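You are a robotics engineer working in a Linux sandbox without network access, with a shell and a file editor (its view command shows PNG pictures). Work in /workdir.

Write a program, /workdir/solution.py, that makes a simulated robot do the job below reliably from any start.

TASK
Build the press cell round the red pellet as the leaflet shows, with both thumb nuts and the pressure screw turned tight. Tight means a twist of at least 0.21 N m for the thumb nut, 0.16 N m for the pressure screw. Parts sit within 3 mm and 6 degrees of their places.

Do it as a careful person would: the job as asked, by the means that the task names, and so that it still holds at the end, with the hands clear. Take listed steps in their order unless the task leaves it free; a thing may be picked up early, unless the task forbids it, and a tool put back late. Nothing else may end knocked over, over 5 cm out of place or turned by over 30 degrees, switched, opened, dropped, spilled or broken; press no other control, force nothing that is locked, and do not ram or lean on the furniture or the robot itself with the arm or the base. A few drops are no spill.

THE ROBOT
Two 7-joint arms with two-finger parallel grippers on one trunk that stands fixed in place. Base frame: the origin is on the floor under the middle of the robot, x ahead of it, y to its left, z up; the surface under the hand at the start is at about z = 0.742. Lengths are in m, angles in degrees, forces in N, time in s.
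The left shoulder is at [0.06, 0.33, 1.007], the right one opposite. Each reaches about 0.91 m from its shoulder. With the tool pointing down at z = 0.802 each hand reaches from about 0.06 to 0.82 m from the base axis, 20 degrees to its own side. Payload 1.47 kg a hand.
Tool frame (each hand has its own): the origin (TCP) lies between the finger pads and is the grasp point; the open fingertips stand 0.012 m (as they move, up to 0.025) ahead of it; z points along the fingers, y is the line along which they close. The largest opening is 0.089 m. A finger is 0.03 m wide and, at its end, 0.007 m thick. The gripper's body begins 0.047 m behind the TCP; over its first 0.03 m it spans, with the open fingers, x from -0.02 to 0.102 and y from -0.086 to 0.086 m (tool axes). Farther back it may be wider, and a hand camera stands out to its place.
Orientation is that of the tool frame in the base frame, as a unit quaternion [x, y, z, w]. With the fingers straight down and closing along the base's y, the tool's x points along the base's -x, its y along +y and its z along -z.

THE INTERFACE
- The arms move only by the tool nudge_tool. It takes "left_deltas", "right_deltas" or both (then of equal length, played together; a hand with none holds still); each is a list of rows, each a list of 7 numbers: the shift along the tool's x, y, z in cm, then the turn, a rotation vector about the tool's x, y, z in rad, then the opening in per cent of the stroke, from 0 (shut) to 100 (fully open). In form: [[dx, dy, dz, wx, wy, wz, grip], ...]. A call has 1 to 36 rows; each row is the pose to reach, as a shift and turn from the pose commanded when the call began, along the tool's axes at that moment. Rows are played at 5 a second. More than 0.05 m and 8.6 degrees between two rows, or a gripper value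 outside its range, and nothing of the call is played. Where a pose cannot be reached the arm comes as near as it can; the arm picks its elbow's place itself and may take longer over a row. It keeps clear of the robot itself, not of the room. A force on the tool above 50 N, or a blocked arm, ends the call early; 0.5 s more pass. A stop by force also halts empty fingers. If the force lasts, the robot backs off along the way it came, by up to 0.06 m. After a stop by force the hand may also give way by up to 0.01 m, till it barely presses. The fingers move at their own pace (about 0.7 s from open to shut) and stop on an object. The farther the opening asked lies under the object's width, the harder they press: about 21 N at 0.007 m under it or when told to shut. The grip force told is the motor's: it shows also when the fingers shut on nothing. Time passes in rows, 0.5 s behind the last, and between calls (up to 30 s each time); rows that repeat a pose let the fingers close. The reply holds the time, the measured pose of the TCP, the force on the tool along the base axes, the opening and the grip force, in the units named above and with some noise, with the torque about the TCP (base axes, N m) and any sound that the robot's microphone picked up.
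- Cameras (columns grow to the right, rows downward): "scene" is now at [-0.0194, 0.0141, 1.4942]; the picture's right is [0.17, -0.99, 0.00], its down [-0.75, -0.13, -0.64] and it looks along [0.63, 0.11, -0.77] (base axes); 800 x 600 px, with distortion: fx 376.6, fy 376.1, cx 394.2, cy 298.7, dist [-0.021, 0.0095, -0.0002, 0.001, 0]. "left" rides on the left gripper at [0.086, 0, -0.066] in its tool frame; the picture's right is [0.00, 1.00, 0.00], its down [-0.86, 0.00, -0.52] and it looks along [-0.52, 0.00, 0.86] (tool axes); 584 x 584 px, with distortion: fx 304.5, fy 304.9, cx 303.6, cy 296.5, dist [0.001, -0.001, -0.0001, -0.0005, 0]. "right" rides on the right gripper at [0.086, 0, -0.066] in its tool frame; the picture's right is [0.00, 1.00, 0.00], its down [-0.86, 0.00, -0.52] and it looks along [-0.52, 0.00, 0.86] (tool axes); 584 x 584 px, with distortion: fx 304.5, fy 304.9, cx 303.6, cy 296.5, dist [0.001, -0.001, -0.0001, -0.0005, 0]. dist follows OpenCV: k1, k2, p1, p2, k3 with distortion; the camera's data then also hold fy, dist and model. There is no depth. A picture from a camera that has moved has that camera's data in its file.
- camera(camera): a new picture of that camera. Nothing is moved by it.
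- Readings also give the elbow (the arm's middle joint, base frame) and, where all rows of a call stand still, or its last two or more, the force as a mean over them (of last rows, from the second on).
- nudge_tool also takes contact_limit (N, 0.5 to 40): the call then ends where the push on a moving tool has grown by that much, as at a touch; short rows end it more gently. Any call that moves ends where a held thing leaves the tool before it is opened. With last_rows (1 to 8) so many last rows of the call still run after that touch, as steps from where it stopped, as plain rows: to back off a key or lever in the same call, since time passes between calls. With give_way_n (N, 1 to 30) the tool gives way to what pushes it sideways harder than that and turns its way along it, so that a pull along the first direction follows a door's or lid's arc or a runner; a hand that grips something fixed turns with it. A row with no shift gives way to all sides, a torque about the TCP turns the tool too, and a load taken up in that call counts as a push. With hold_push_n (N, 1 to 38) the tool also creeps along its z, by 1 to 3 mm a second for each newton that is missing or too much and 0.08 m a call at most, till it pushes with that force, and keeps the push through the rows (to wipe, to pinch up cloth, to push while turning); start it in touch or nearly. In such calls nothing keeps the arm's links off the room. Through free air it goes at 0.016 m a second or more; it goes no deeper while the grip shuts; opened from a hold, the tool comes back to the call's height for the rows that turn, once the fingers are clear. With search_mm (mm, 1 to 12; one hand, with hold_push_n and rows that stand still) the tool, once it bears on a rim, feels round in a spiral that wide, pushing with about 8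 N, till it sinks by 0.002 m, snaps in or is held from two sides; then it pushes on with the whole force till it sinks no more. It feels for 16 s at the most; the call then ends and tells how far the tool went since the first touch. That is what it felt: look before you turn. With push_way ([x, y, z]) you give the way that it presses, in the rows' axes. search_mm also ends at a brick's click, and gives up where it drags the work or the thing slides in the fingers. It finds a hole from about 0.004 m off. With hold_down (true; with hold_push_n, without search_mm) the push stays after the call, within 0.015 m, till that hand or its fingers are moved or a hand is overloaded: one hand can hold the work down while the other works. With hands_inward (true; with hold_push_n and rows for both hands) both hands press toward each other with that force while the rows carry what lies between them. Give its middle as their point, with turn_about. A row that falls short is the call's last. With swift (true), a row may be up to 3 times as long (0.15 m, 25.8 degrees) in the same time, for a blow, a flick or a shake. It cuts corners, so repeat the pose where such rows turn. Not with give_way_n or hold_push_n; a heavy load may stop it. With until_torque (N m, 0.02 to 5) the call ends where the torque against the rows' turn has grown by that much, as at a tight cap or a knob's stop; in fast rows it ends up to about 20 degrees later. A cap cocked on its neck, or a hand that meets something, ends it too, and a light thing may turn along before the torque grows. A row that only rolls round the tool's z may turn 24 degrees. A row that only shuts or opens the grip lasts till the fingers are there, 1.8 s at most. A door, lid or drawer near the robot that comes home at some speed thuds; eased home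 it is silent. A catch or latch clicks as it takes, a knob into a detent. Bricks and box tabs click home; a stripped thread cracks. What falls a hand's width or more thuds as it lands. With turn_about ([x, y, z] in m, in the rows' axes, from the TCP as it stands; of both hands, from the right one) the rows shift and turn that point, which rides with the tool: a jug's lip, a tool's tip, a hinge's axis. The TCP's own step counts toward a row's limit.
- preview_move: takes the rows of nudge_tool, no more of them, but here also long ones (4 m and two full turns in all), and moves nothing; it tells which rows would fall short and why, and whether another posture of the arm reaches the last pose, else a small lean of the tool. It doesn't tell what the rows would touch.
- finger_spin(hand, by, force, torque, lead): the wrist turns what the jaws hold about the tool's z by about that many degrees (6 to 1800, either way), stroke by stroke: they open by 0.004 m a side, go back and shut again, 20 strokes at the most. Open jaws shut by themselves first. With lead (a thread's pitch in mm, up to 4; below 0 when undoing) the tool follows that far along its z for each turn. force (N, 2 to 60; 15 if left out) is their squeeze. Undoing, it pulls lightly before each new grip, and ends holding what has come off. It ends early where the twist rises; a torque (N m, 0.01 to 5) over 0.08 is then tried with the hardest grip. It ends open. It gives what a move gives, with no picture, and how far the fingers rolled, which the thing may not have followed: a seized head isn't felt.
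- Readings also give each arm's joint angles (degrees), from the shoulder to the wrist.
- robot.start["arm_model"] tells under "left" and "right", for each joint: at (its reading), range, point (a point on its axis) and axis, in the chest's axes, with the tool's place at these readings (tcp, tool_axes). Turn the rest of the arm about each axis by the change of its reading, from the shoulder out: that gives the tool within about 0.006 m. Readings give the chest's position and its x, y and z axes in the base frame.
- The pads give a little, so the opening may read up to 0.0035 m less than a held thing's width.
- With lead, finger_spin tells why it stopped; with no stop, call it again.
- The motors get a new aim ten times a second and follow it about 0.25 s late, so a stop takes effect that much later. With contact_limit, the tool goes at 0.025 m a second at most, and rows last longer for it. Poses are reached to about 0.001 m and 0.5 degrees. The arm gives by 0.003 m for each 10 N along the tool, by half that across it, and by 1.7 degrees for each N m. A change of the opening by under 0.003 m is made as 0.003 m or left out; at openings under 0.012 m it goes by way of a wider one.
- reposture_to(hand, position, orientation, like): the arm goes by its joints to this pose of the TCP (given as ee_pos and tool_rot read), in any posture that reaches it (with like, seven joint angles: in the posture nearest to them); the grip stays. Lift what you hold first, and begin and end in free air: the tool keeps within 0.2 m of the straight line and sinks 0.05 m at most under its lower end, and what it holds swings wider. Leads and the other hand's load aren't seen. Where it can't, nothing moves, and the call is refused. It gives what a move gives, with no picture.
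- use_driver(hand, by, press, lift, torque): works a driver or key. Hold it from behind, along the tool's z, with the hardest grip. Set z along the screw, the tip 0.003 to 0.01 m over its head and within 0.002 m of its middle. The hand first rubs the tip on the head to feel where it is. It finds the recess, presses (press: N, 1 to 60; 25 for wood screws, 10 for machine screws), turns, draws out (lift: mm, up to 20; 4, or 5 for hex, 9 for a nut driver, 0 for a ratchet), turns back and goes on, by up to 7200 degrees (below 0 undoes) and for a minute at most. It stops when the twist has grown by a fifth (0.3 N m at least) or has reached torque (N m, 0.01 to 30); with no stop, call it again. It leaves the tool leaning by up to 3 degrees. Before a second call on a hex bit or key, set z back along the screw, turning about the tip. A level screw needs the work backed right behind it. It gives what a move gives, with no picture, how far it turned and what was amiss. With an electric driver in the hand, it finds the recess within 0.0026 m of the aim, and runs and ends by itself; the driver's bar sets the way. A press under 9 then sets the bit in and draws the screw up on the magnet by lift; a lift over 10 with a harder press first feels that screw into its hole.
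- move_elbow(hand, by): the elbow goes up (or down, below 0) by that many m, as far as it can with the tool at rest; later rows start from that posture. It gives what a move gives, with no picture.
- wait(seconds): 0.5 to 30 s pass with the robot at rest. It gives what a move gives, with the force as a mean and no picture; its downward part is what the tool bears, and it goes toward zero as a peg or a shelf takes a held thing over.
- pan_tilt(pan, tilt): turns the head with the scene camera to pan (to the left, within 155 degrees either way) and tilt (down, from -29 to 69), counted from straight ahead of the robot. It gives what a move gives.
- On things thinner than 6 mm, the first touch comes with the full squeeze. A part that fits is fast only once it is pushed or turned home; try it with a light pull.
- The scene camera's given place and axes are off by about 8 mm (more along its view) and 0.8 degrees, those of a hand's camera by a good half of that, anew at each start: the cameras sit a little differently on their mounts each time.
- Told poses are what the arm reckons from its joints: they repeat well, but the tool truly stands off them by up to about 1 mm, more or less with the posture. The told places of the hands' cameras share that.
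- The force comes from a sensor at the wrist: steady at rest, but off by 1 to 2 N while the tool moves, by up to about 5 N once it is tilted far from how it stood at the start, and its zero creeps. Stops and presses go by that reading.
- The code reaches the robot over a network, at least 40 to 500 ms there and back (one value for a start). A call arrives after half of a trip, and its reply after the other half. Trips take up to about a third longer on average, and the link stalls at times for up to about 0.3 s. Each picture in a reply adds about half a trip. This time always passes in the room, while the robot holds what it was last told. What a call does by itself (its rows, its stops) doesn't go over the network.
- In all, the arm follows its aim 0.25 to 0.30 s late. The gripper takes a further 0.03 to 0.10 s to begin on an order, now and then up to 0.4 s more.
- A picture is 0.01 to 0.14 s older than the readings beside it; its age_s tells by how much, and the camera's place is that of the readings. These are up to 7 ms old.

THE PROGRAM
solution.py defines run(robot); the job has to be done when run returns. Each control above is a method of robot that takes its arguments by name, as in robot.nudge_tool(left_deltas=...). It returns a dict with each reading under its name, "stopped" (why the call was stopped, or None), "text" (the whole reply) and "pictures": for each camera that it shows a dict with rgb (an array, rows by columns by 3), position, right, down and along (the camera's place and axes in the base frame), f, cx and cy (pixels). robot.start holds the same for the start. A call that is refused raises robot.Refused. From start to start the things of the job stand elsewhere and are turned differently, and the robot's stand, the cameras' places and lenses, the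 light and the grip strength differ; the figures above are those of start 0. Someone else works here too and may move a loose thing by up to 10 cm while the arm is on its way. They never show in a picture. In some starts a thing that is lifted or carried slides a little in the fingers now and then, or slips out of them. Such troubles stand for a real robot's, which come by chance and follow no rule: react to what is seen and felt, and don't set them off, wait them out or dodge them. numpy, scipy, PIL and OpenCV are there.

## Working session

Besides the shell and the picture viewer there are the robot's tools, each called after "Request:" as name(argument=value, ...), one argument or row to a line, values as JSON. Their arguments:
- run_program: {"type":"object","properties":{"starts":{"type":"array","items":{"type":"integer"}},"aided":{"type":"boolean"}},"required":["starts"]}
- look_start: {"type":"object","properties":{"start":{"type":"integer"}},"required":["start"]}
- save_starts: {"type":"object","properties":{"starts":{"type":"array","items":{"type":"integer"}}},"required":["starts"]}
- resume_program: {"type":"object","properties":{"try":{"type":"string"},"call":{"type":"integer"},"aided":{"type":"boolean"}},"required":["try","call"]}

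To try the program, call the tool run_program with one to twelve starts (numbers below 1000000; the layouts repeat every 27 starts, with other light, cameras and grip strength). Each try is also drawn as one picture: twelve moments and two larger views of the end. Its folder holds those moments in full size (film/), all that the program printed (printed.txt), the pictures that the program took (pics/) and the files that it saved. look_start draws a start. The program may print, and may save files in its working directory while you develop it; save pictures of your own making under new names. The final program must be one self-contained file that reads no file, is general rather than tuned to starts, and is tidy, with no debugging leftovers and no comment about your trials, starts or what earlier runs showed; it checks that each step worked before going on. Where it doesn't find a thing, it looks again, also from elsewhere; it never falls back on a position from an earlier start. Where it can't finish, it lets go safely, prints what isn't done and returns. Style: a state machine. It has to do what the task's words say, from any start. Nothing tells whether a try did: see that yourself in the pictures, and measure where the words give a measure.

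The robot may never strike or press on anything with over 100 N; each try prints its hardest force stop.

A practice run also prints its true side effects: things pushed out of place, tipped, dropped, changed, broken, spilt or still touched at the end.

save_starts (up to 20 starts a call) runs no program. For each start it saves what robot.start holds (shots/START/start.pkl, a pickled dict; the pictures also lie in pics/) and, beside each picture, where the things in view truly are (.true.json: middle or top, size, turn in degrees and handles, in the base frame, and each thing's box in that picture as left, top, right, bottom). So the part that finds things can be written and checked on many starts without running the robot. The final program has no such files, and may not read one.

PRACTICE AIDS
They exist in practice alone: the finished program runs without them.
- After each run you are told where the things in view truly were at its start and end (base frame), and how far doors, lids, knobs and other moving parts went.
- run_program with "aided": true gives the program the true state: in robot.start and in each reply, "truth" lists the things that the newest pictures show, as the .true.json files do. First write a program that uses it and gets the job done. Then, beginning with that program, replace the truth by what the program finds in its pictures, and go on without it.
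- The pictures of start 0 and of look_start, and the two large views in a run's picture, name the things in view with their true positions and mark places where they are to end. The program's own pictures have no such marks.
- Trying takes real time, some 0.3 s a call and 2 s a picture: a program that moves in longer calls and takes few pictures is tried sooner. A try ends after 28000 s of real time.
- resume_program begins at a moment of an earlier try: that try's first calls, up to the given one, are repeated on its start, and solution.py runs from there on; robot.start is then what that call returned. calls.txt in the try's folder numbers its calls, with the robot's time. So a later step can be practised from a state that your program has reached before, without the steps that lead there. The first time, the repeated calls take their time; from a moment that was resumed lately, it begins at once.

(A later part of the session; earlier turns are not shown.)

```bash
cd /workdir; wc -l dev/p[1-4]_*.py; cat dev/p4_job.py
```

```text
  420 dev/p1_vision.py
  314 dev/p2_parts.py
  211 dev/p3_arm.py
  587 dev/p4_job.py
 1532 total


# --------------------------------------------------------------------- the job

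@dataclass(eq=False)
class Step:
    """One picture of the leaflet; heights are those of the part's underside over the bench, in mm."""
    kind: Kind
    side: str  # the tray that it comes from
    guide: Kind  # the part that it goes into or over
    entry: float  # where it first meets its guide
    stop: float  # where the hand sets it down
    seat: float  # where it ends
    x: float = 0.0  # its place along the frame
    pitch: float = 0.0
    torque: float = 0.0

    def __post_init__(self):
        for name in ("entry", "stop", "seat", "x", "pitch"):
            setattr(self, name, getattr(self, name) * MM)
        self.inside = self.stop + min(6.5 * MM, 0.45 * (self.entry - self.stop))  # a touch under this is past the rim


LEAFLET = [Step(LOWER_INSULATOR, "left", FRAME, 15, 11.8, 12),
           Step(ANVIL, "left", LOWER_INSULATOR, 25.5, 20.8, 21),
           Step(SLEEVE, "left", ANVIL, 47.5, 32.5, 33),
           Step(JACKET, "left", SLEEVE, 66.5, 36.7, 37),
           Step(PELLET, "left", SLEEVE, 67, 63.5, 48),
           Step(PLUNGER, "left", SLEEVE, 66.5, 57.5, 58),
           Step(UPPER_INSULATOR, "left", PLUNGER, 88, 82.4, 83),
           Step(BRIDGE, "right", FRAME, 134, 105.7, 106),
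           *(Step(WASHER, "right", FRAME, 134, 121, 118, x) for x in POSTS),
           *(Step(NUT, "right", FRAME, 134, 128.8, 121.7, x, pitch=1.25, torque=0.21) for x in POSTS),
           Step(SCREW, "right", BRIDGE, 124, 103.4, 98, pitch=1.5, torque=0.16)]
EASIEST_FIRST = [PELLET, JACKET, SLEEVE, LOWER_INSULATOR, UPPER_INSULATOR, PLUNGER, ANVIL,
                 BRIDGE, SCREW, NUT, WASHER]
LOOKOUTS = {"frame": [(0.58, 0.04), (0.50, 0.15), (0.50, -0.08), (0.62, 0.2)],
            "left": [(0.63, 0.31), (0.63, 0.18), (0.63, 0.44), (0.48, 0.3), (0.48, 0.1),
                     (0.6, -0.03), (0.38, 0.22), (0.48, 0.5)],
            "right": [(0.63, -0.18), (0.62, -0.06), (0.63, -0.32), (0.48, -0.25), (0.48, -0.05),
                      (0.6, 0.12), (0.38, -0.22), (0.55, -0.5)]}
# Where a part that meets the rim of its guide is tried next: x and y in mm, yaw in degrees.
OFFSETS = [0.36 * np.sqrt(i) * heading(137.5 * i) for i in range(26)]
TWISTS = [(0, 0, 0.5), (0, 0, -0.5)]
EASY_REACH = 0.665
NEAR_POST = np.array([0.43, 0.0, 0.0])
FAR_EDGE_X = 0.77
FINGER_ROOM = 0.012
LEAST_PITCH, MOST_PITCH = -24, 60  # beyond these the camera or the wrist comes too near the bench
TOLERANCE = 0.003
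MOST_VISITS = 20


class Failure(Exception):
    pass


class Job:
    """The state machine: each state is a method that returns the next one."""

    def __init__(self, robot):
        self.robot = robot
        self.arms = {side: Arm(robot, side) for side in ("left", "right")}
        self.side = "left"  # the arm at work
        self.todo = list(LEAFLET)
        self.frame = None
        self.fitted = []  # (step, its pose on the frame)
        self.loose = []  # (kind, pose) as last seen
        self.pegs = []  # places that washers were taken from
        self.decoys = []  # (kind, place) of what only looks like a part
        self.vacant = []  # flat places that parts were taken from
        self.snags = []  # poses of the tool at which it failed to take the wanted part
        self.upset = False  # whether parts may have tumbled
        self.leads = []  # places where the wanted part may lie
        self.part = None  # where that part lies, or lay
        self.held = None  # its pose in the tool's axes
        self.sight = np.zeros(3)  # how far from that pose the camera showed it before it was lifted
        self.aim = None  # the point of the bench under its place, from its being carried there until it is inspected
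        self.slack = []  # threaded parts whose twist stayed too low
        self.visits = Counter()

    def run(self):
        state = self.prepare
        while state:
            self.visits[state.__name__, len(self.todo)] += 1
            try:
                if self.visits[state.__name__, len(self.todo)] > MOST_VISITS:
                    raise Failure(f"no progress in '{state.__name__}'")
                state = state()
            except Slipped:
                state = self.lost
            except Exception as failure:  # whatever went wrong, the hands have to let go safely
                state = self.give_up(failure)

    # ---- what is known

    @property
    def step(self):
        return self.todo[0]

    @property
    def arm(self):
        return self.arms[self.side]

    def cell(self):
        """The frame and the parts on it, as (shape, pose)."""
        if self.frame is None:
            return []
        return [(FRAME.shape, self.frame)] + [(step.kind.shape, self.frame @ pose) for step, pose in self.fitted]

    def posts(self):
        return [self.frame.outer([x * MM, 0, 0]) for x in POSTS]

    def frame_is_near(self):
        return (all(apart(post, self.arms["right"].shoulder) < EASY_REACH for post in self.posts())
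                and apart(self.frame.pos, self.arms["left"].shoulder) < EASY_REACH)

    def obstacles(self):
        things = self.cell() + [(kind.shape, pose) for kind, pose in self.loose]
        things += [(PEG, Pose.upright(at)) for at in self.pegs]
        return [(*pose.outer([x, 0, 0])[:2], radius, pose.pos[2] + top)
                for shape, pose in things for x, _, radius, _, top in shape.tubes]

    def snags_at(self, place):
        return [snag for snag in self.snags if apart(snag.pos, place) < 0.012]

    def room(self, tool, width, place):
        """How free the hand stands over a place: of things beside it, of the leaflet and of the wrist's stop."""
        gap = clearance(tool, width, [pillar for pillar in self.obstacles() if apart(pillar, place) > 0.008])
        overhang = max(0.0, tool.outer(CAMERA_TIP)[0] - FAR_EDGE_X)
        overturn = max(0.0, abs(self.arm.swivel(tool.pos, lean_and_yaw(tool.rot)[1]) - 180) - 155)
        snags = sum(np.prod(np.diag(snag.rot.T @ tool.rot) ** [0, 4, 20]) for snag in self.snags_at(place))
        return min(gap, 0.03) - overhang - overturn - 0.05 * snags

    def best_yaw(self, pos, width, yaws=None):
        arm, usual = self.arm, self.arm.sideways(pos)
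        return max(arm.azimuth(pos) + arm.SWIVELS if yaws is None else yaws,
                   key=lambda yaw: self.room(arm.stance(pos, yaw), width, pos) - 2e-5 * abs(wrapped(yaw - usual)))

    def use(self, side):
        """Leaves the bench to one arm."""
        self.side = side
        self.arms["right" if side == "left" else "left"].park()

    def use_arm_for(self, place):
        """Changes over to the other arm where the one at work would have to stretch."""
        if apart(place, self.arm.shoulder) > EASY_REACH:
            self.use(min(self.arms, key=lambda side: apart(place, self.arms[side].shoulder)))

    def look(self):
        picture = self.arm.look()
        if self.held is not None:
            picture.covers = [(self.step.kind.shape, picture.tool @ self.held)]
        return picture

    def other_yaw(self, pos, yaw):
        swivel = self.arm.swivel(pos, yaw)
        return yaw + (60 if swivel < 90 or 180 < swivel < 270 else -60)

    def two_views(self, pos, yaw, over=TRAVEL_Z):
        """Two pictures of what lies under a place, from different sides; the hand ends at this yaw."""
        pictures = []
        for angle in (self.other_yaw(pos, yaw), yaw):
            self.arm.travel(pos, angle, over)
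            pictures.append(self.look())
        return pictures

    def measure_frame(self, pictures, guess):
        """Takes the frame's place from the pictures; tells whether they show it near the guess."""
        guess = Pose(at_height(guess.pos, BENCH_Z), guess.rot)
        on_it = [(step.kind.shape, guess @ pose) for step, pose in self.fitted]
        match = fit([picture.behind(on_it) for picture in pictures], FRAME.shape, guess,
                    (4, 4, 0.5, 0, 0, 3), (8, 5, 3, 2, 1.5))
        if match.score > 0.35:
            self.frame = match.pose
        return match.score > 0.35

    # ---- getting ready

    def prepare(self):
        for arm in self.arms.values():
            arm.take_posture()
        for arm in self.arms.values():
            for swivel in (90, 50, 130):
                arm.travel(arm.home, arm.sideways(arm.home, swivel))
                if arm.calibrate_camera():
                    break
            else:
                raise Failure(f"the {arm.side} camera does not show the fingers")
        self.use("left")
        return self.find_frame

    def find_frame(self):
        """Looks for the frame, or for the bridge once that covers it."""
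        arm, known = self.arm, [] if self.frame is None else [self.frame]
        kind, z = next(((BRIDGE, step.seat) for step, _ in self.fitted if step.kind is BRIDGE), (FRAME, 0.0))
        for lookout in [pose.pos for pose in known] + LOOKOUTS["frame"]:
            pos = at_height(lookout, 0.98 + z / 2)
            arm.travel(pos, arm.sideways(pos), pos[2])
            for guess in spot(self.look(), kind, arm.mat, at_height(pos, BENCH_Z + z), 0.2)[:1] + known:
                if self.frame is not None and abs(wrapped(guess.yaw - self.frame.yaw)) > 90:
                    guess = guess @ Pose.upright([0, 0, 0], 180)
                pos = at_height(guess.pos, self.headroom())
                if self.measure_frame(self.two_views(pos, arm.sideways(pos), pos[2]), guess):
                    if self.held is not None:
                        return self.carry if self.frame_is_near() else self.set_down
                    if self.aim is not None:
                        return self.inspect
                    return self.find_part if self.frame_is_near() else self.draw_frame
            known = []
        return self.find_frame

    def draw_frame(self):
        """Slides the frame, by one post, to where both arms reach all of it."""
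        arm, post = min(((arm, post) for arm in self.arms.values() for post in self.posts()),
                        key=lambda pair: pair[1][0] + 5 * max(0.0, apart(pair[1], pair[0].shoulder) - 0.69))
        self.use(arm.side)
        along = self.frame.inner(post)
        hold = at_height(post, BENCH_Z + FRAME.grip + tip_ahead(FRAME.span))
        yaw = self.best_yaw(hold, 0.05)
        arm.opening = 0.05
        arm.travel(at_height(hold, TRAVEL_Z), yaw)
        if not self.measure_frame([self.look()], self.frame):
            return self.find_frame
        hold = at_height(self.frame.outer(along), hold[2])
        arm.settle(arm.stance(at_height(hold, 0.91), yaw))
        if not arm.feel(hold - arm.pose.pos, 5) and arm.take(FRAME.span):
            corner = np.array([min(hold[0], NEAR_POST[0]), hold[1], hold[2] + 1.5 * MM])
            for goal in (corner, at_height(NEAR_POST, corner[2])):
                arm.move(arm.stance(goal, yaw), 0.008)
            arm.shift(-1.5 * MM * UP)
        arm.jaws(0.05)
        self.frame = Pose(self.frame.pos + at_height(arm.pose.pos - hold, 0), self.frame.rot)
        arm.rise(TRAVEL_Z)
        return self.find_frame

    # ---- fetching a part

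    def find_part(self):
        if not self.todo:
            return self.withdraw
        kind = self.step.kind
        self.use(self.step.side)
        wanted = Counter(step.kind for step in self.todo if step.side == self.step.side)
        last_seen = [pose.pos for other, pose in self.loose if other is kind]
        for lookout in self.leads + last_seen[:1] + LOOKOUTS[self.step.side]:
            pos = at_height(lookout, TRAVEL_Z)
            arm = self.arm
            arm.opening = STROKE
            arm.travel(pos, arm.sideways(pos, 60))
            picture = self.look().behind(self.cell())
            seen = []
            for other in (other for other in EASIEST_FIRST if wanted[other]):
                poses = spot(picture, other, arm.mat, at_height(pos, BENCH_Z + other.rest), 0.17)
                if self.upset and other is kind and kind.round and kind.tints is not STEEL:
                    poses += spot_colour(picture, kind, arm.mat, pos, 0.17)
                ignored = [at for decoy, at in self.decoys if decoy is other] + ([] if self.upset else self.pegs)
                poses = [pose for pose in poses if pose.pos[0] < FAR_EDGE_X + 0.05
                         and all(apart(pose.pos, at) > 0.008 for at in ignored)]
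                for pose in poses[:wanted[other]]:
                    seen.append((other, pose))
                    picture.covers.append((other.shape, pose))
            self.loose = seen + [entry for entry in self.loose if entry[0] not in dict(seen) and entry[0] is not kind]
            if kind in dict(seen):
                _, self.part = self.loose.pop([other for other, _ in seen].index(kind))
                self.use_arm_for(self.part.pos)
                return self.grasp
        self.decoys, self.upset = [], True
        return self.inspect

    def grasp(self):
        arm, kind = self.arm, self.step.kind
        opening, reach = kind.span + FINGER_ROOM, kind.grip + tip_ahead(kind.span)
        yaws = None if kind.round else [self.part.yaw, self.part.yaw + 180]
        yaw = self.best_yaw(self.part.pos + reach * UP, opening, yaws)
        by_frame = any(apart(self.part.pos, post) < 0.085 for post in self.posts())
        pictures = self.two_views(at_height(self.part.pos, 0.9 if by_frame else LOOK_Z), yaw)
        pictures = [picture.behind(self.cell()) for picture in pictures]
        match = measure_loose(pictures, kind, arm.mat, self.part)
        if is_lookalike(pictures, kind, arm.mat, self.part, match.score):
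            return self.dismiss
        tumbled = self.upset and kind.round and measure_tumbled(pictures, kind, arm.mat, self.part.pos, match)
        if tumbled and tumbled.tilt > 8:
            self.part = tumbled
            return self.rescue
        if tumbled:
            match = measure_loose(pictures, kind, arm.mat, Pose.upright(tumbled.pos))
        if match.score < 0.25:
            return self.dismiss
        if not kind.round:
            yaw += wrapped(match.pose.yaw - yaw, 180)
        self.part = Pose.upright(match.pose.pos, yaw)
        sunk = max(0.0, min(0.0, BENCH_Z + TRAY_FLOOR - self.part.pos[2]) - kind.grip)  # the tips stay over the floor
        tool = Pose(self.part.pos + (reach + sunk) * UP, arm.stance(at_height(self.part.pos, BENCH_Z + 0.085), yaw).rot)
        if kind.round and self.room(tool, opening, self.part.pos) < 0:
            return self.rescue
        return self.lift if self.close_on(tool, kind.span, kind.height - kind.grip, 4 * MM) else self.miss

    def miss(self):
        """Gets clear after a grasp has failed; every third time, other things that look right get their turn."""
        self.arm.shift(0.035 * UP)
        self.arm.rise(LOOK_Z)
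        return self.find_part if len(self.snags) % 3 else self.dismiss

    def dismiss(self):
        """Notes that what was looked at is not the wanted part."""
        self.decoys.append((self.step.kind, self.part.pos))
        return self.find_part

    def rescue(self):
        """Takes a part that has tumbled or is hemmed in; best across its axis, the camera on the side of its top."""
        arm, kind, tilt = self.arm, self.step.kind, self.part.tilt
        waist, along = self.part.outer(kind.waist * UP), bearing(-self.part.rot[:, 2])
        forward, hover = np.clip(MOST_PITCH - tilt, LEAST_PITCH, 0), waist + 0.06 * UP
        choices = []
        for skew, pitch, slide in product(range(-180, 180, 5), {forward, 0.6 * forward, 0.0}, (0, -8 * MM, 8 * MM)):
            rot = arm.stance(hover, along + skew, pitch).rot
            tool = Pose(waist + rot @ [slide, 0, 7 * MM - tip_ahead(kind.girth)], rot)
            back, aside, _ = heading(tilt)[1] * (heading(skew) - heading(0))
            stays_leaning = tilt + pitch > MOST_PITCH + 6.5
            cost = (0.06 * aside ** 2 - 0.01 * back + 1e-4 * pitch + 0.009 * stays_leaning + 0.35 * abs(slide)
                    + arm.overreach(hover, lean_and_yaw(rot)[0]))
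            choices.append((min(self.room(tool, kind.girth + FINGER_ROOM, waist), 0.01) - cost, skew, tool))
        _, skew, tool = max(choices, key=lambda choice: choice[0])
        arm.travel(at_height(waist, max(LOOK_Z, arm.pose.pos[2])), along + skew)
        if not self.close_on(tool, kind.girth, kind.girth / 2 + 7 * MM, (12 if tilt > 150 else 8) * MM):
            return self.miss
        rot = turn(UP * wrapped(skew, 180)) @ self.part.rot  # the pads square it as they close
        self.held = arm.pose.inverse() @ Pose(waist - kind.waist * rot[:, 2], rot)
        arm.shift(0.03 * UP, 0.01)
        return self.set_down

    def close_on(self, tool, span, depth, slack):
        """Lowers the open jaws round a part that reaches so deep between them; tells whether they then hold it."""
        arm, above = self.arm, (depth + 8 * MM) * UP
        hover = Pose(tool.pos + above, tool.rot)
        opening = span + FINGER_ROOM / (2 if self.snags_at(tool.pos) else 1)
        arm.opening, self.leads = opening, [tool.pos]
        if not arm.move(hover, contact_limit=10) and arm.settle(hover):
            if not arm.feel(-above, pace=1.5 * MM):
                arm.settle(tool)
            if arm.pose.pos[2] < tool.pos[2] + slack and arm.take(span):
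                return True
            arm.jaws(opening)
        self.snags.append(tool)
        return False

    def lift(self):
        arm, kind = self.arm, self.step.kind
        held = arm.pose.inverse() @ self.part
        self.held = Pose(held.pos * [1, 0, 1], turn([0, lean_of(held), 0]) @ DOWN)
        picture = arm.look()
        match = measure_held(picture, kind, self.held)
        sight = picture.tool.inner(match.pose.pos) - self.held.pos
        self.sight = sight.clip(-2.5 * MM, 2.5 * MM) * (match.score > 0.25)
        if kind not in (PLUNGER, WASHER, SCREW):
            self.vacant.append(self.part.pos)
        if kind is WASHER and abs(self.part.pos[2] - BENCH_Z - kind.rest) < MM:
            self.pegs.append(self.part.pos)
        arm.shift(0.03 * UP, 0.01)
        return self.carry

    def see_hold(self, picture):
        """Measures anew how the part sits in the fingers; tells whether it has slid."""
        match = measure_held(picture.bare(), self.step.kind, Pose(self.held.pos + self.sight, self.held.rot))
        held = picture.tool.inverse() @ match.pose
        held.pos -= self.sight
        slid = match.score > 0.25 and (abs(held.pos[2] - self.held.pos[2]) > 1.3 * MM
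                                       or abs(lean_of(held) - lean_of(self.held)) > 3)
        if slid:
            self.held = held
        return slid

    def lost(self):
        """Gets clear of a part that has slipped out, and lets it come to rest."""
        arm = self.arm
        self.held, self.aim, self.upset, self.leads = None, None, True, [arm.pose.pos] + self.leads
        arm.rise(TRAVEL_Z)
        arm.jaws(STROKE)
        self.robot.wait(seconds=3)
        return self.inspect if apart(arm.pose.pos, self.frame.outer([self.step.x, 0, 0])) < 0.05 else self.find_part

    def resting_stance(self):
        """Where the tool stands the held part, as upright as it can turn it, on a place that has room for the hand."""
        arm, kind = self.arm, self.step.kind
        if not kind.round:
            return self.part @ self.held.inverse()
        pitch = np.clip(-lean_of(self.held), LEAST_PITCH, MOST_PITCH)
        places = [place for place in self.vacant if 0.5 < apart(place, arm.shoulder) < 0.73]
        choices = []
        for place in places or [at_height(self.part.pos, BENCH_Z + TRAY_FLOOR)]:
            for rank, swivel in enumerate((180, 160, 200, 140, 220) if pitch > 5 else (110, 250, 70, 290)):
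                rot = arm.stance(place + 0.04 * UP, arm.azimuth(place) + swivel, pitch).rot
                waist, foot = rot @ self.held.outer(kind.waist * UP), rot @ self.held.pos
                tool = Pose(place - at_height(waist, min(foot[2], -0.025)), rot)
                room = clearance(tool, arm.width + FINGER_ROOM, self.obstacles())
                choices.append((min(room, 0.015) - 0.03 * abs(apart(place, arm.shoulder) - 0.58) - 3e-4 * rank, tool))
        return max(choices, key=lambda choice: choice[0])[1]

    def set_down(self):
        """Puts the part down, to take it anew."""
        arm, kind, tool, over = self.arm, self.step.kind, self.resting_stance(), self.headroom()
        arm.travel(at_height(tool.pos, over), lean_and_yaw(tool.rot)[1], over)
        arm.move(Pose(at_height(tool.pos, over), tool.rot))
        arm.settle(Pose(tool.pos + 0.015 * UP, tool.rot))
        arm.feel(-0.036 * UP)
        self.leads = [(arm.pose @ self.held).outer(kind.waist * UP)]
        self.held, self.aim, self.upset = None, None, True
        arm.jaws(arm.width + FINGER_ROOM)
        arm.shift((kind.height + 0.01) * UP, 0.015)
        arm.move(Pose(at_height(arm.pose.pos, TRAVEL_Z), arm.pose.rot))
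        arm.move(arm.stance(arm.pose.pos, arm.yaw))
        return self.find_part if self.frame_is_near() else self.draw_frame

    # ---- fitting it

    def headroom(self):
        """A height at which the hand, with what it holds, passes over the cell."""
        return TRAVEL_Z if self.held is None else max(TRAVEL_Z, BENCH_Z + FRAME.height + self.held.pos[2] + 0.025)

    def carry(self):
        """Takes the part over its place, and measures that place from close by."""
        arm, step, kind = self.arm, self.step, self.step.kind
        place = self.frame.outer([step.x, 0, step.stop + self.held.pos[2]])
        yaws = None if kind.round else [self.frame.yaw, self.frame.yaw + 180]
        yaw = self.best_yaw(place, kind.span + FINGER_ROOM, yaws)
        over = self.headroom()
        arm.travel(at_height(place, over), self.other_yaw(place, yaw), over)
        picture = self.look()
        self.see_hold(picture)
        if not self.measure_frame([picture], self.frame):
            return self.find_frame
        hover = max(LOOK_Z, BENCH_Z + step.entry + self.held.pos[2] + 0.035)
        pictures = self.two_views(at_height(self.frame.outer([step.x, 0, 0]), hover), yaw, over)
        self.see_hold(pictures[-1])
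        if not self.measure_frame(pictures, self.frame):
            return self.find_frame
        axis = self.frame.outer([step.x, 0, 0])
        for guide in (cover for cover in self.cell()[1:] if cover[0] is step.guide.shape):
            others = [cover for cover in self.cell()[1:] if cover[0] is not guide[0]]
            match = fit([picture.behind(others) for picture in pictures], *guide, (2, 2, 1, 0, 0, 0))
            axis = (match.pose if match.score > 0.25 else guide[1]).pos
        if not kind.round:
            yaw += wrapped(self.frame.yaw - yaw, 180)
        self.aim = Pose.upright(at_height(axis, BENCH_Z), yaw)
        return self.seat

    def height(self):
        """That of the held part's underside over the bench."""
        return (self.arm.pose @ self.held).pos[2] - BENCH_Z

    def seat(self):
        """Lowers the part by touch; where it meets a rim, lifts it and tries a little aside."""
        arm, step, kind = self.arm, self.step, self.step.kind
        first_round = self.visits["seat", len(self.todo)] % 2
        offsets = OFFSETS[:1] + ([] if kind.round else TWISTS) + OFFSETS[1:]
        marks = [(0, 0, 0)] if kind.round else [(x * MM, 0, 0) for x in POSTS]
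        for x, y, twist in offsets[:10] if first_round else offsets:
            start = Pose.upright([x * MM, y * MM, step.entry + 4 * MM], twist)
            arm.settle(self.aim @ start @ self.held.inverse(), self.held.outer(marks))
            touched = arm.feel((step.stop - 6 * MM - self.height()) * UP, 3 if kind.round else 2)
            if step.stop + 2.5 * MM < self.height() < step.entry - 5 * MM:
                touched = arm.feel((step.stop - 6 * MM - self.height()) * UP, 6)
            if touched and self.height() < step.inside:
                return self.start_thread if step.torque else self.centre
            arm.shift((step.entry + 5 * MM - self.height()) * UP, 0.006)
            if self.see_hold(self.look()) or not touched:
                return self.carry
        return self.carry if first_round else self.set_down

    def centre(self):
        """Slides a part of the stack onto the frame's axis, so that the plays of the parts do not add up."""
        arm, step = self.arm, self.step
        if step.kind.round and step.kind is not PELLET and not step.x:
            part = Pose.upright(at_height(self.frame.pos, BENCH_Z + self.height() + 0.5 * MM), self.aim.yaw)
            if apart(part.pos, (arm.pose @ self.held).pos) > 0.4 * MM:
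                arm.settle(part @ self.held.inverse(), self.held.pos[None])
        return self.release

    def knob_grip(self, yaw):
        """Where the tool stands to turn the threaded part."""
        kind = self.step.kind
        return self.arm.stance(self.part.pos + (kind.grip + tip_ahead(kind.span)) * UP, yaw)

    def start_thread(self):
        self.part = Pose.upright(at_height((self.arm.pose @ self.held).pos, BENCH_Z + self.step.stop))
        self.held = None
        return self.run_down

    def regrip(self):
        """Puts the open jaws round a threaded part that still stands too high."""
        arm = self.arm
        arm.opening = self.step.kind.span + FINGER_ROOM
        tool = self.knob_grip(arm.yaw)
        arm.settle(Pose(tool.pos + 0.02 * UP, tool.rot))
        return self.release if arm.feel(-0.02 * UP) else self.run_down

    def run_down(self):
        """Spins the part down its thread until the twist rises."""
        arm, step = self.arm, self.step
        ahead, snug = 360 * (self.part.pos[2] - BENCH_Z - step.seat) / step.pitch, False
        while ahead > -1440 and not snug:
            snug, rolled = arm.spin(np.clip(ahead + 270, 360, 1080), 1.35 * step.torque, step.pitch)
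            ahead -= max(rolled, 90)
            self.part.pos[2] = BENCH_Z + step.seat + max(ahead, 0) * step.pitch / 360
            arm.settle(self.knob_grip(arm.yaw))
        return self.tighten

    def tighten(self):
        """Turns on in small steps until the wrist, at rest, reads more than the twist asked for."""
        arm, step = self.arm, self.step
        best = 0.0
        for _ in range(5):
            arm.jaws(step.kind.span + FINGER_ROOM)
            arm.settle(self.knob_grip(arm.azimuth(self.part.pos) + 240))
            zero = arm.twist
            if not arm.take(step.kind.span):
                break
            for _ in range(10):
                arm.roll(2.5, 2)
                best = max(best, arm.twist - zero)
                if best > 1.25 * step.torque:
                    return self.release
            if best < step.torque / 2:
                return self.run_down
            arm.roll(140, 6)
        if best < step.torque:
            self.slack.append(f"the {step.kind.name} holds a twist of only {best:.2f} N m")
        return self.release

    def release(self):
        arm, step = self.arm, self.step
        self.held = None
        arm.jaws(step.kind.span + FINGER_ROOM)
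        arm.shift((step.entry - step.stop + step.kind.height - step.kind.grip + 0.005) * UP, 0.015)
        return self.inspect

    def inspect(self):
        """Looks whether the part sits at its place; if it does not, it is worked on again or searched for."""
        arm, step, kind = self.arm, self.step, self.step.kind
        pos = self.frame.outer([step.x, 0, max(LOOK_Z - BENCH_Z, step.entry + kind.height + 0.048)])
        arm.opening = 0.07
        pictures = self.two_views(pos, self.best_yaw(pos, 0.07) if self.aim is None else self.aim.yaw)
        self.aim = Pose.upright(at_height(pos, BENCH_Z), arm.yaw)
        seat = Pose.upright([step.x, 0, step.seat])
        newcomer = [(kind.shape, self.frame @ seat)]
        if not self.measure_frame([picture.behind(newcomer) for picture in pictures], self.frame):
            return self.find_frame
        place, pictures = self.frame @ seat, [picture.behind(self.cell()) for picture in pictures]
        if kind is PELLET:
            match = Match(place, pellet_share(pictures, arm.mat, place), 1.0)
        else:
            match = measure_seated(pictures, kind, place, step.entry - step.seat)
        self.part, miss = match.pose, place.inner(match.pose.pos)
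        if match.score < 0.25:
            self.aim = None
            return self.find_part
        if step.torque and miss[2] > TOLERANCE:
            return self.regrip
        self.aim = None
        if not step.torque and np.linalg.norm(miss) > TOLERANCE:
            return self.grasp
        self.fitted.append((self.todo.pop(0), self.frame.inverse() @ match.pose))
        self.leads, self.snags = [], []
        return self.find_part

    # ---- the end

    def withdraw(self):
        for arm in self.arms.values():
            arm.park()
        for fault in self.slack:
            print("Not done:", fault)

    def give_up(self, failure):
        print("Stopped:", failure)
        print("Not done:", ", ".join(step.kind.name for step in self.todo))
        with suppress(Slipped, self.robot.Refused):
            if self.held is not None:
                self.set_down()
        with suppress(self.robot.Refused):
            self.arm.jaws(self.arm.width + FINGER_ROOM)
            self.withdraw()


def run(robot):
    Job(robot).run()
```

```bash
cd /workdir; cat dev/t37.py; echo -----; cat dev/t35.py; echo ----; cat dev/t5.py | head -50
```

```text
from t35 import *
def one(e):
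    run,n,t=e; kind=PELLET
    ps=[V(run,n),V(run,n+1)]; mat=ps[0].mat; c=at_height(ps[1].tool.pos,BENCH_Z+kind.rest)
    up=measure_loose(ps,kind,mat,Pose.upright(c)); m=measure_tumbled(ps,kind,mat,c,up)
    return f'{run} {n} true {t} s{up.score:.2f} '+(f'tilt {m.tilt:.0f} toward {bearing(m.rot[:,2])%180:.0f} ev {evidence(ps,kind.solid,m):.0f}' if m else 'none')
if __name__=='__main__':
    for l in Pool(2).imap(one,C): print(l)
    ims=[]
    for run,n,kind in (('034_start60',56,PELLET),('034_start61',59,PELLET),('034_start62',65,PELLET),('034_start62',76,PELLET),('033_start55',58,PELLET),('033_start54',128,WASHER),('033_start57',154,SCREW),('033_start54',143,WASHER)):
        ps=[V(run,n),V(run,n+1)]; mat=ps[0].mat; c=at_height(ps[1].tool.pos,BENCH_Z+kind.rest)
        up=measure_loose(ps,kind,mat,Pose.upright(c)); m=measure_tumbled(ps,kind,mat,c,up) or up.pose
        R=rims_near([p.behind([(kind.solid,m)]) for p in ps],mat,m.pos)
        p=ps[1]; im=crop(p,c,95,2)[::-1,::-1].copy(); u=np.round(p.project(c))
        for r in R:
            for z,col in ((BENCH_Z+TRAY_RIM,(255,0,255)),): cv2.circle(im,tuple(np.round((p.project(at_height(r,z))-u+95)*2).astype(int).tolist()),1,col,-1)
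        ims.append(im); print(len(R))
    cv2.imwrite('/tmp/a.png',np.vstack([np.hstack(ims[:4]),np.hstack(ims[4:])]))
-----
from t5 import *
import L
src=open('/workdir/dev/p2_parts.py').read()
f=src[src.index('def measure_tumbled'):src.index('def measure_seated')]
f=f[:f.index("    upright = fit(")].replace('def measure_tumbled','def cands')+'''    out=[fit(pictures, shape, standing.pose, (4, 4, 4, 0, 0, 0)).pose]
    for tilt in (0, 18, 36, 54, 72, 90) + (() if kind.reversible else (108, 144, 180)):
        for angle in np.linspace(0, 360, max(1, int(24 * heading(tilt)[1])), endpoint=False):
            rot = turn(tilt * heading(angle))
            foot = at_height(around - kind.waist * rot[:, 2], BENCH_Z + TRAY_FLOOR / 2 + sag(tilt))
            pose = fit(pictures, shape, best_shift(Pose(foot, rot)), (6, 6, 6, 20, 20, 0), (6, 4, 3, 2, 1.5)).pose
            if pose.pos[2] - sag(pose.tilt) > BENCH_Z - 4.5 * MM: out.append(pose)
    return out
'''
exec(f,L.__dict__); cands=L.cands
def cover(pictures,kind,mat,pose):
    x,y=stencil(kind.girth,0.4*MM); tot=0; ins=[]; allv=[]
    for p in pictures:
        c=pose.outer(kind.waist*UP); pts=c+0.15*(c-p.camera.pos)+np.stack([x,y,0*x],-1).reshape(-1,3)
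        h=kind.solid.hides(pose.inner(pts),pose.inner(p.camera.pos)); a=likeness(p.colours(pts),kind.tints,mat)
        tot+=(a[h]-0.5).sum()*0.16; ins.append(a[h].mean()); allv.append(np.minimum(a,h).sum()/np.maximum(a,h).sum())
    return tot,np.mean(ins),np.mean(allv)
C=[('034_start59',71,90),('034_start62',65,90),('034_start62',69,90),('034_start62',72,90),('034_start62',88,90),('031_start47',55,90),('031_start47',58,90),('033_start58',55,90),
 ('033_start55',58,0),('033_start55',61,0),('033_start55',67,0),('033_start55',70,0),('034_start59',63,0),('034_start60',59,0),('034_start61',59,0),('034_start62',80,0),('034_start60',119,-1),('034_start60',155,-1)]
def one(e):
    run,n,t=e; kind=PELLET
    ps=[V(run,n),V(run,n+1)]; mat=ps[0].mat; c=at_height(ps[1].tool.pos,BENCH_Z+kind.rest)
    up=measure_loose(ps,kind,mat,Pose.upright(c))
    P=cands(ps,kind,mat,c,up); ev=[evidence(ps,kind.solid,p) for p in P]; cv=np.array([cover(ps,kind,mat,p) for p in P])
    tl=[min(p.tilt,180-p.tilt) for p in P]; i=np.argmax(ev); j=np.argmax(cv[:,2]); lo=[k for k in range(len(P)) if tl[k]<10]
    return f'{run} {n} true {t} s{up.score:.2f} | ev up {ev[0]:.0f} best {ev[i]:.0f} tilt {tl[i]:.0f} iou {cv[i,2]:.2f} in {cv[i,1]:.2f} | iou up {cv[0,2]:.2f} {cv[lo,2].max() if lo else 0:.2f} best {cv[j,2]:.2f} tilt {tl[j]:.0f}'
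if __name__=='__main__':
    if len(sys.argv)>1: r,h=map(float,sys.argv[1:3]); PELLET.solid=Shape([(0,0,r,0,h)],[(0,r,0),(0,r,h)]); PELLET.waist=h/2000
    for l in Pool(2).imap(one,C): print(l)
----
from t4 import *
from multiprocessing import Pool
cv2.setNumThreads(1)
def every():
    out=[(r,k.name,ns[1:],c,t) for r,k,ns,c,t in cases()]
    for f in sorted(glob.glob('/workdir/runs/02[4-9]*/log.txt')):
        for l in open(f):
            m=re.match(r'  TUMBLED (.*) \[(\d+), (\d+)\] \[(.*?)\] tilt (\d+).*true (.*)',l)
            if m:
                c=np.array([float(x) for x in m.group(4).split()])/1000
                tr=eval(m.group(6)); ok=tr and apart(np.array(tr[0])/1000,c)<0.015
                if not ok and 'washer' in l: continue
                if '025_start29' in f and int(m.group(2))>86: continue
                out.append((f.split('/')[3],m.group(1),[int(m.group(2)),int(m.group(3))],np.array(tr[0])/1000 if ok else c,tr[1] if ok else -1))
    return out
def one(e):
    run,name,ns,c,tilt=e; kind=next(k for k in EASIEST_FIRST if k.name==name)
    ps=[V(run,n) for n in ns]; mat=ps[0].mat; m=measure_tumbled(ps,kind,mat,c); up=measure_loose(ps,kind,mat,Pose.upright(at_height(c,BENCH_Z+kind.rest)))
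    r=rough_score(ps,kind.solid,m.pose); dec=r>0.45 and m.score>up.score+(0 if 14<m.pose.tilt<150 else 0.15) and m.pose.tilt>5
    t=min(tilt,180-tilt) if kind.reversible else tilt
    bad=dec!=(t>5) or (dec and abs(m.pose.tilt-t)>8)
    if bad or (t<=5 and t>=0 and m.pose.tilt>14 and m.score>up.score-0.08) or (t>5 and (r<0.55 or m.score<up.score+0.1)): return ' '.join(map(str,(run,name[-7:],ns[0],'true',tilt,'found %.0f'%m.pose.tilt,'%.2f/%.2f rough %.2f'%(m.score,up.score,r),'TUMBLED' if dec else '', 'WRONG' if bad else '')))
if __name__=='__main__':
    E=sorted(every(),key=lambda e:(e[1],e[4])); print(len(E))
    for l in Pool(2).imap(one,E):
        if l: print(l)
```

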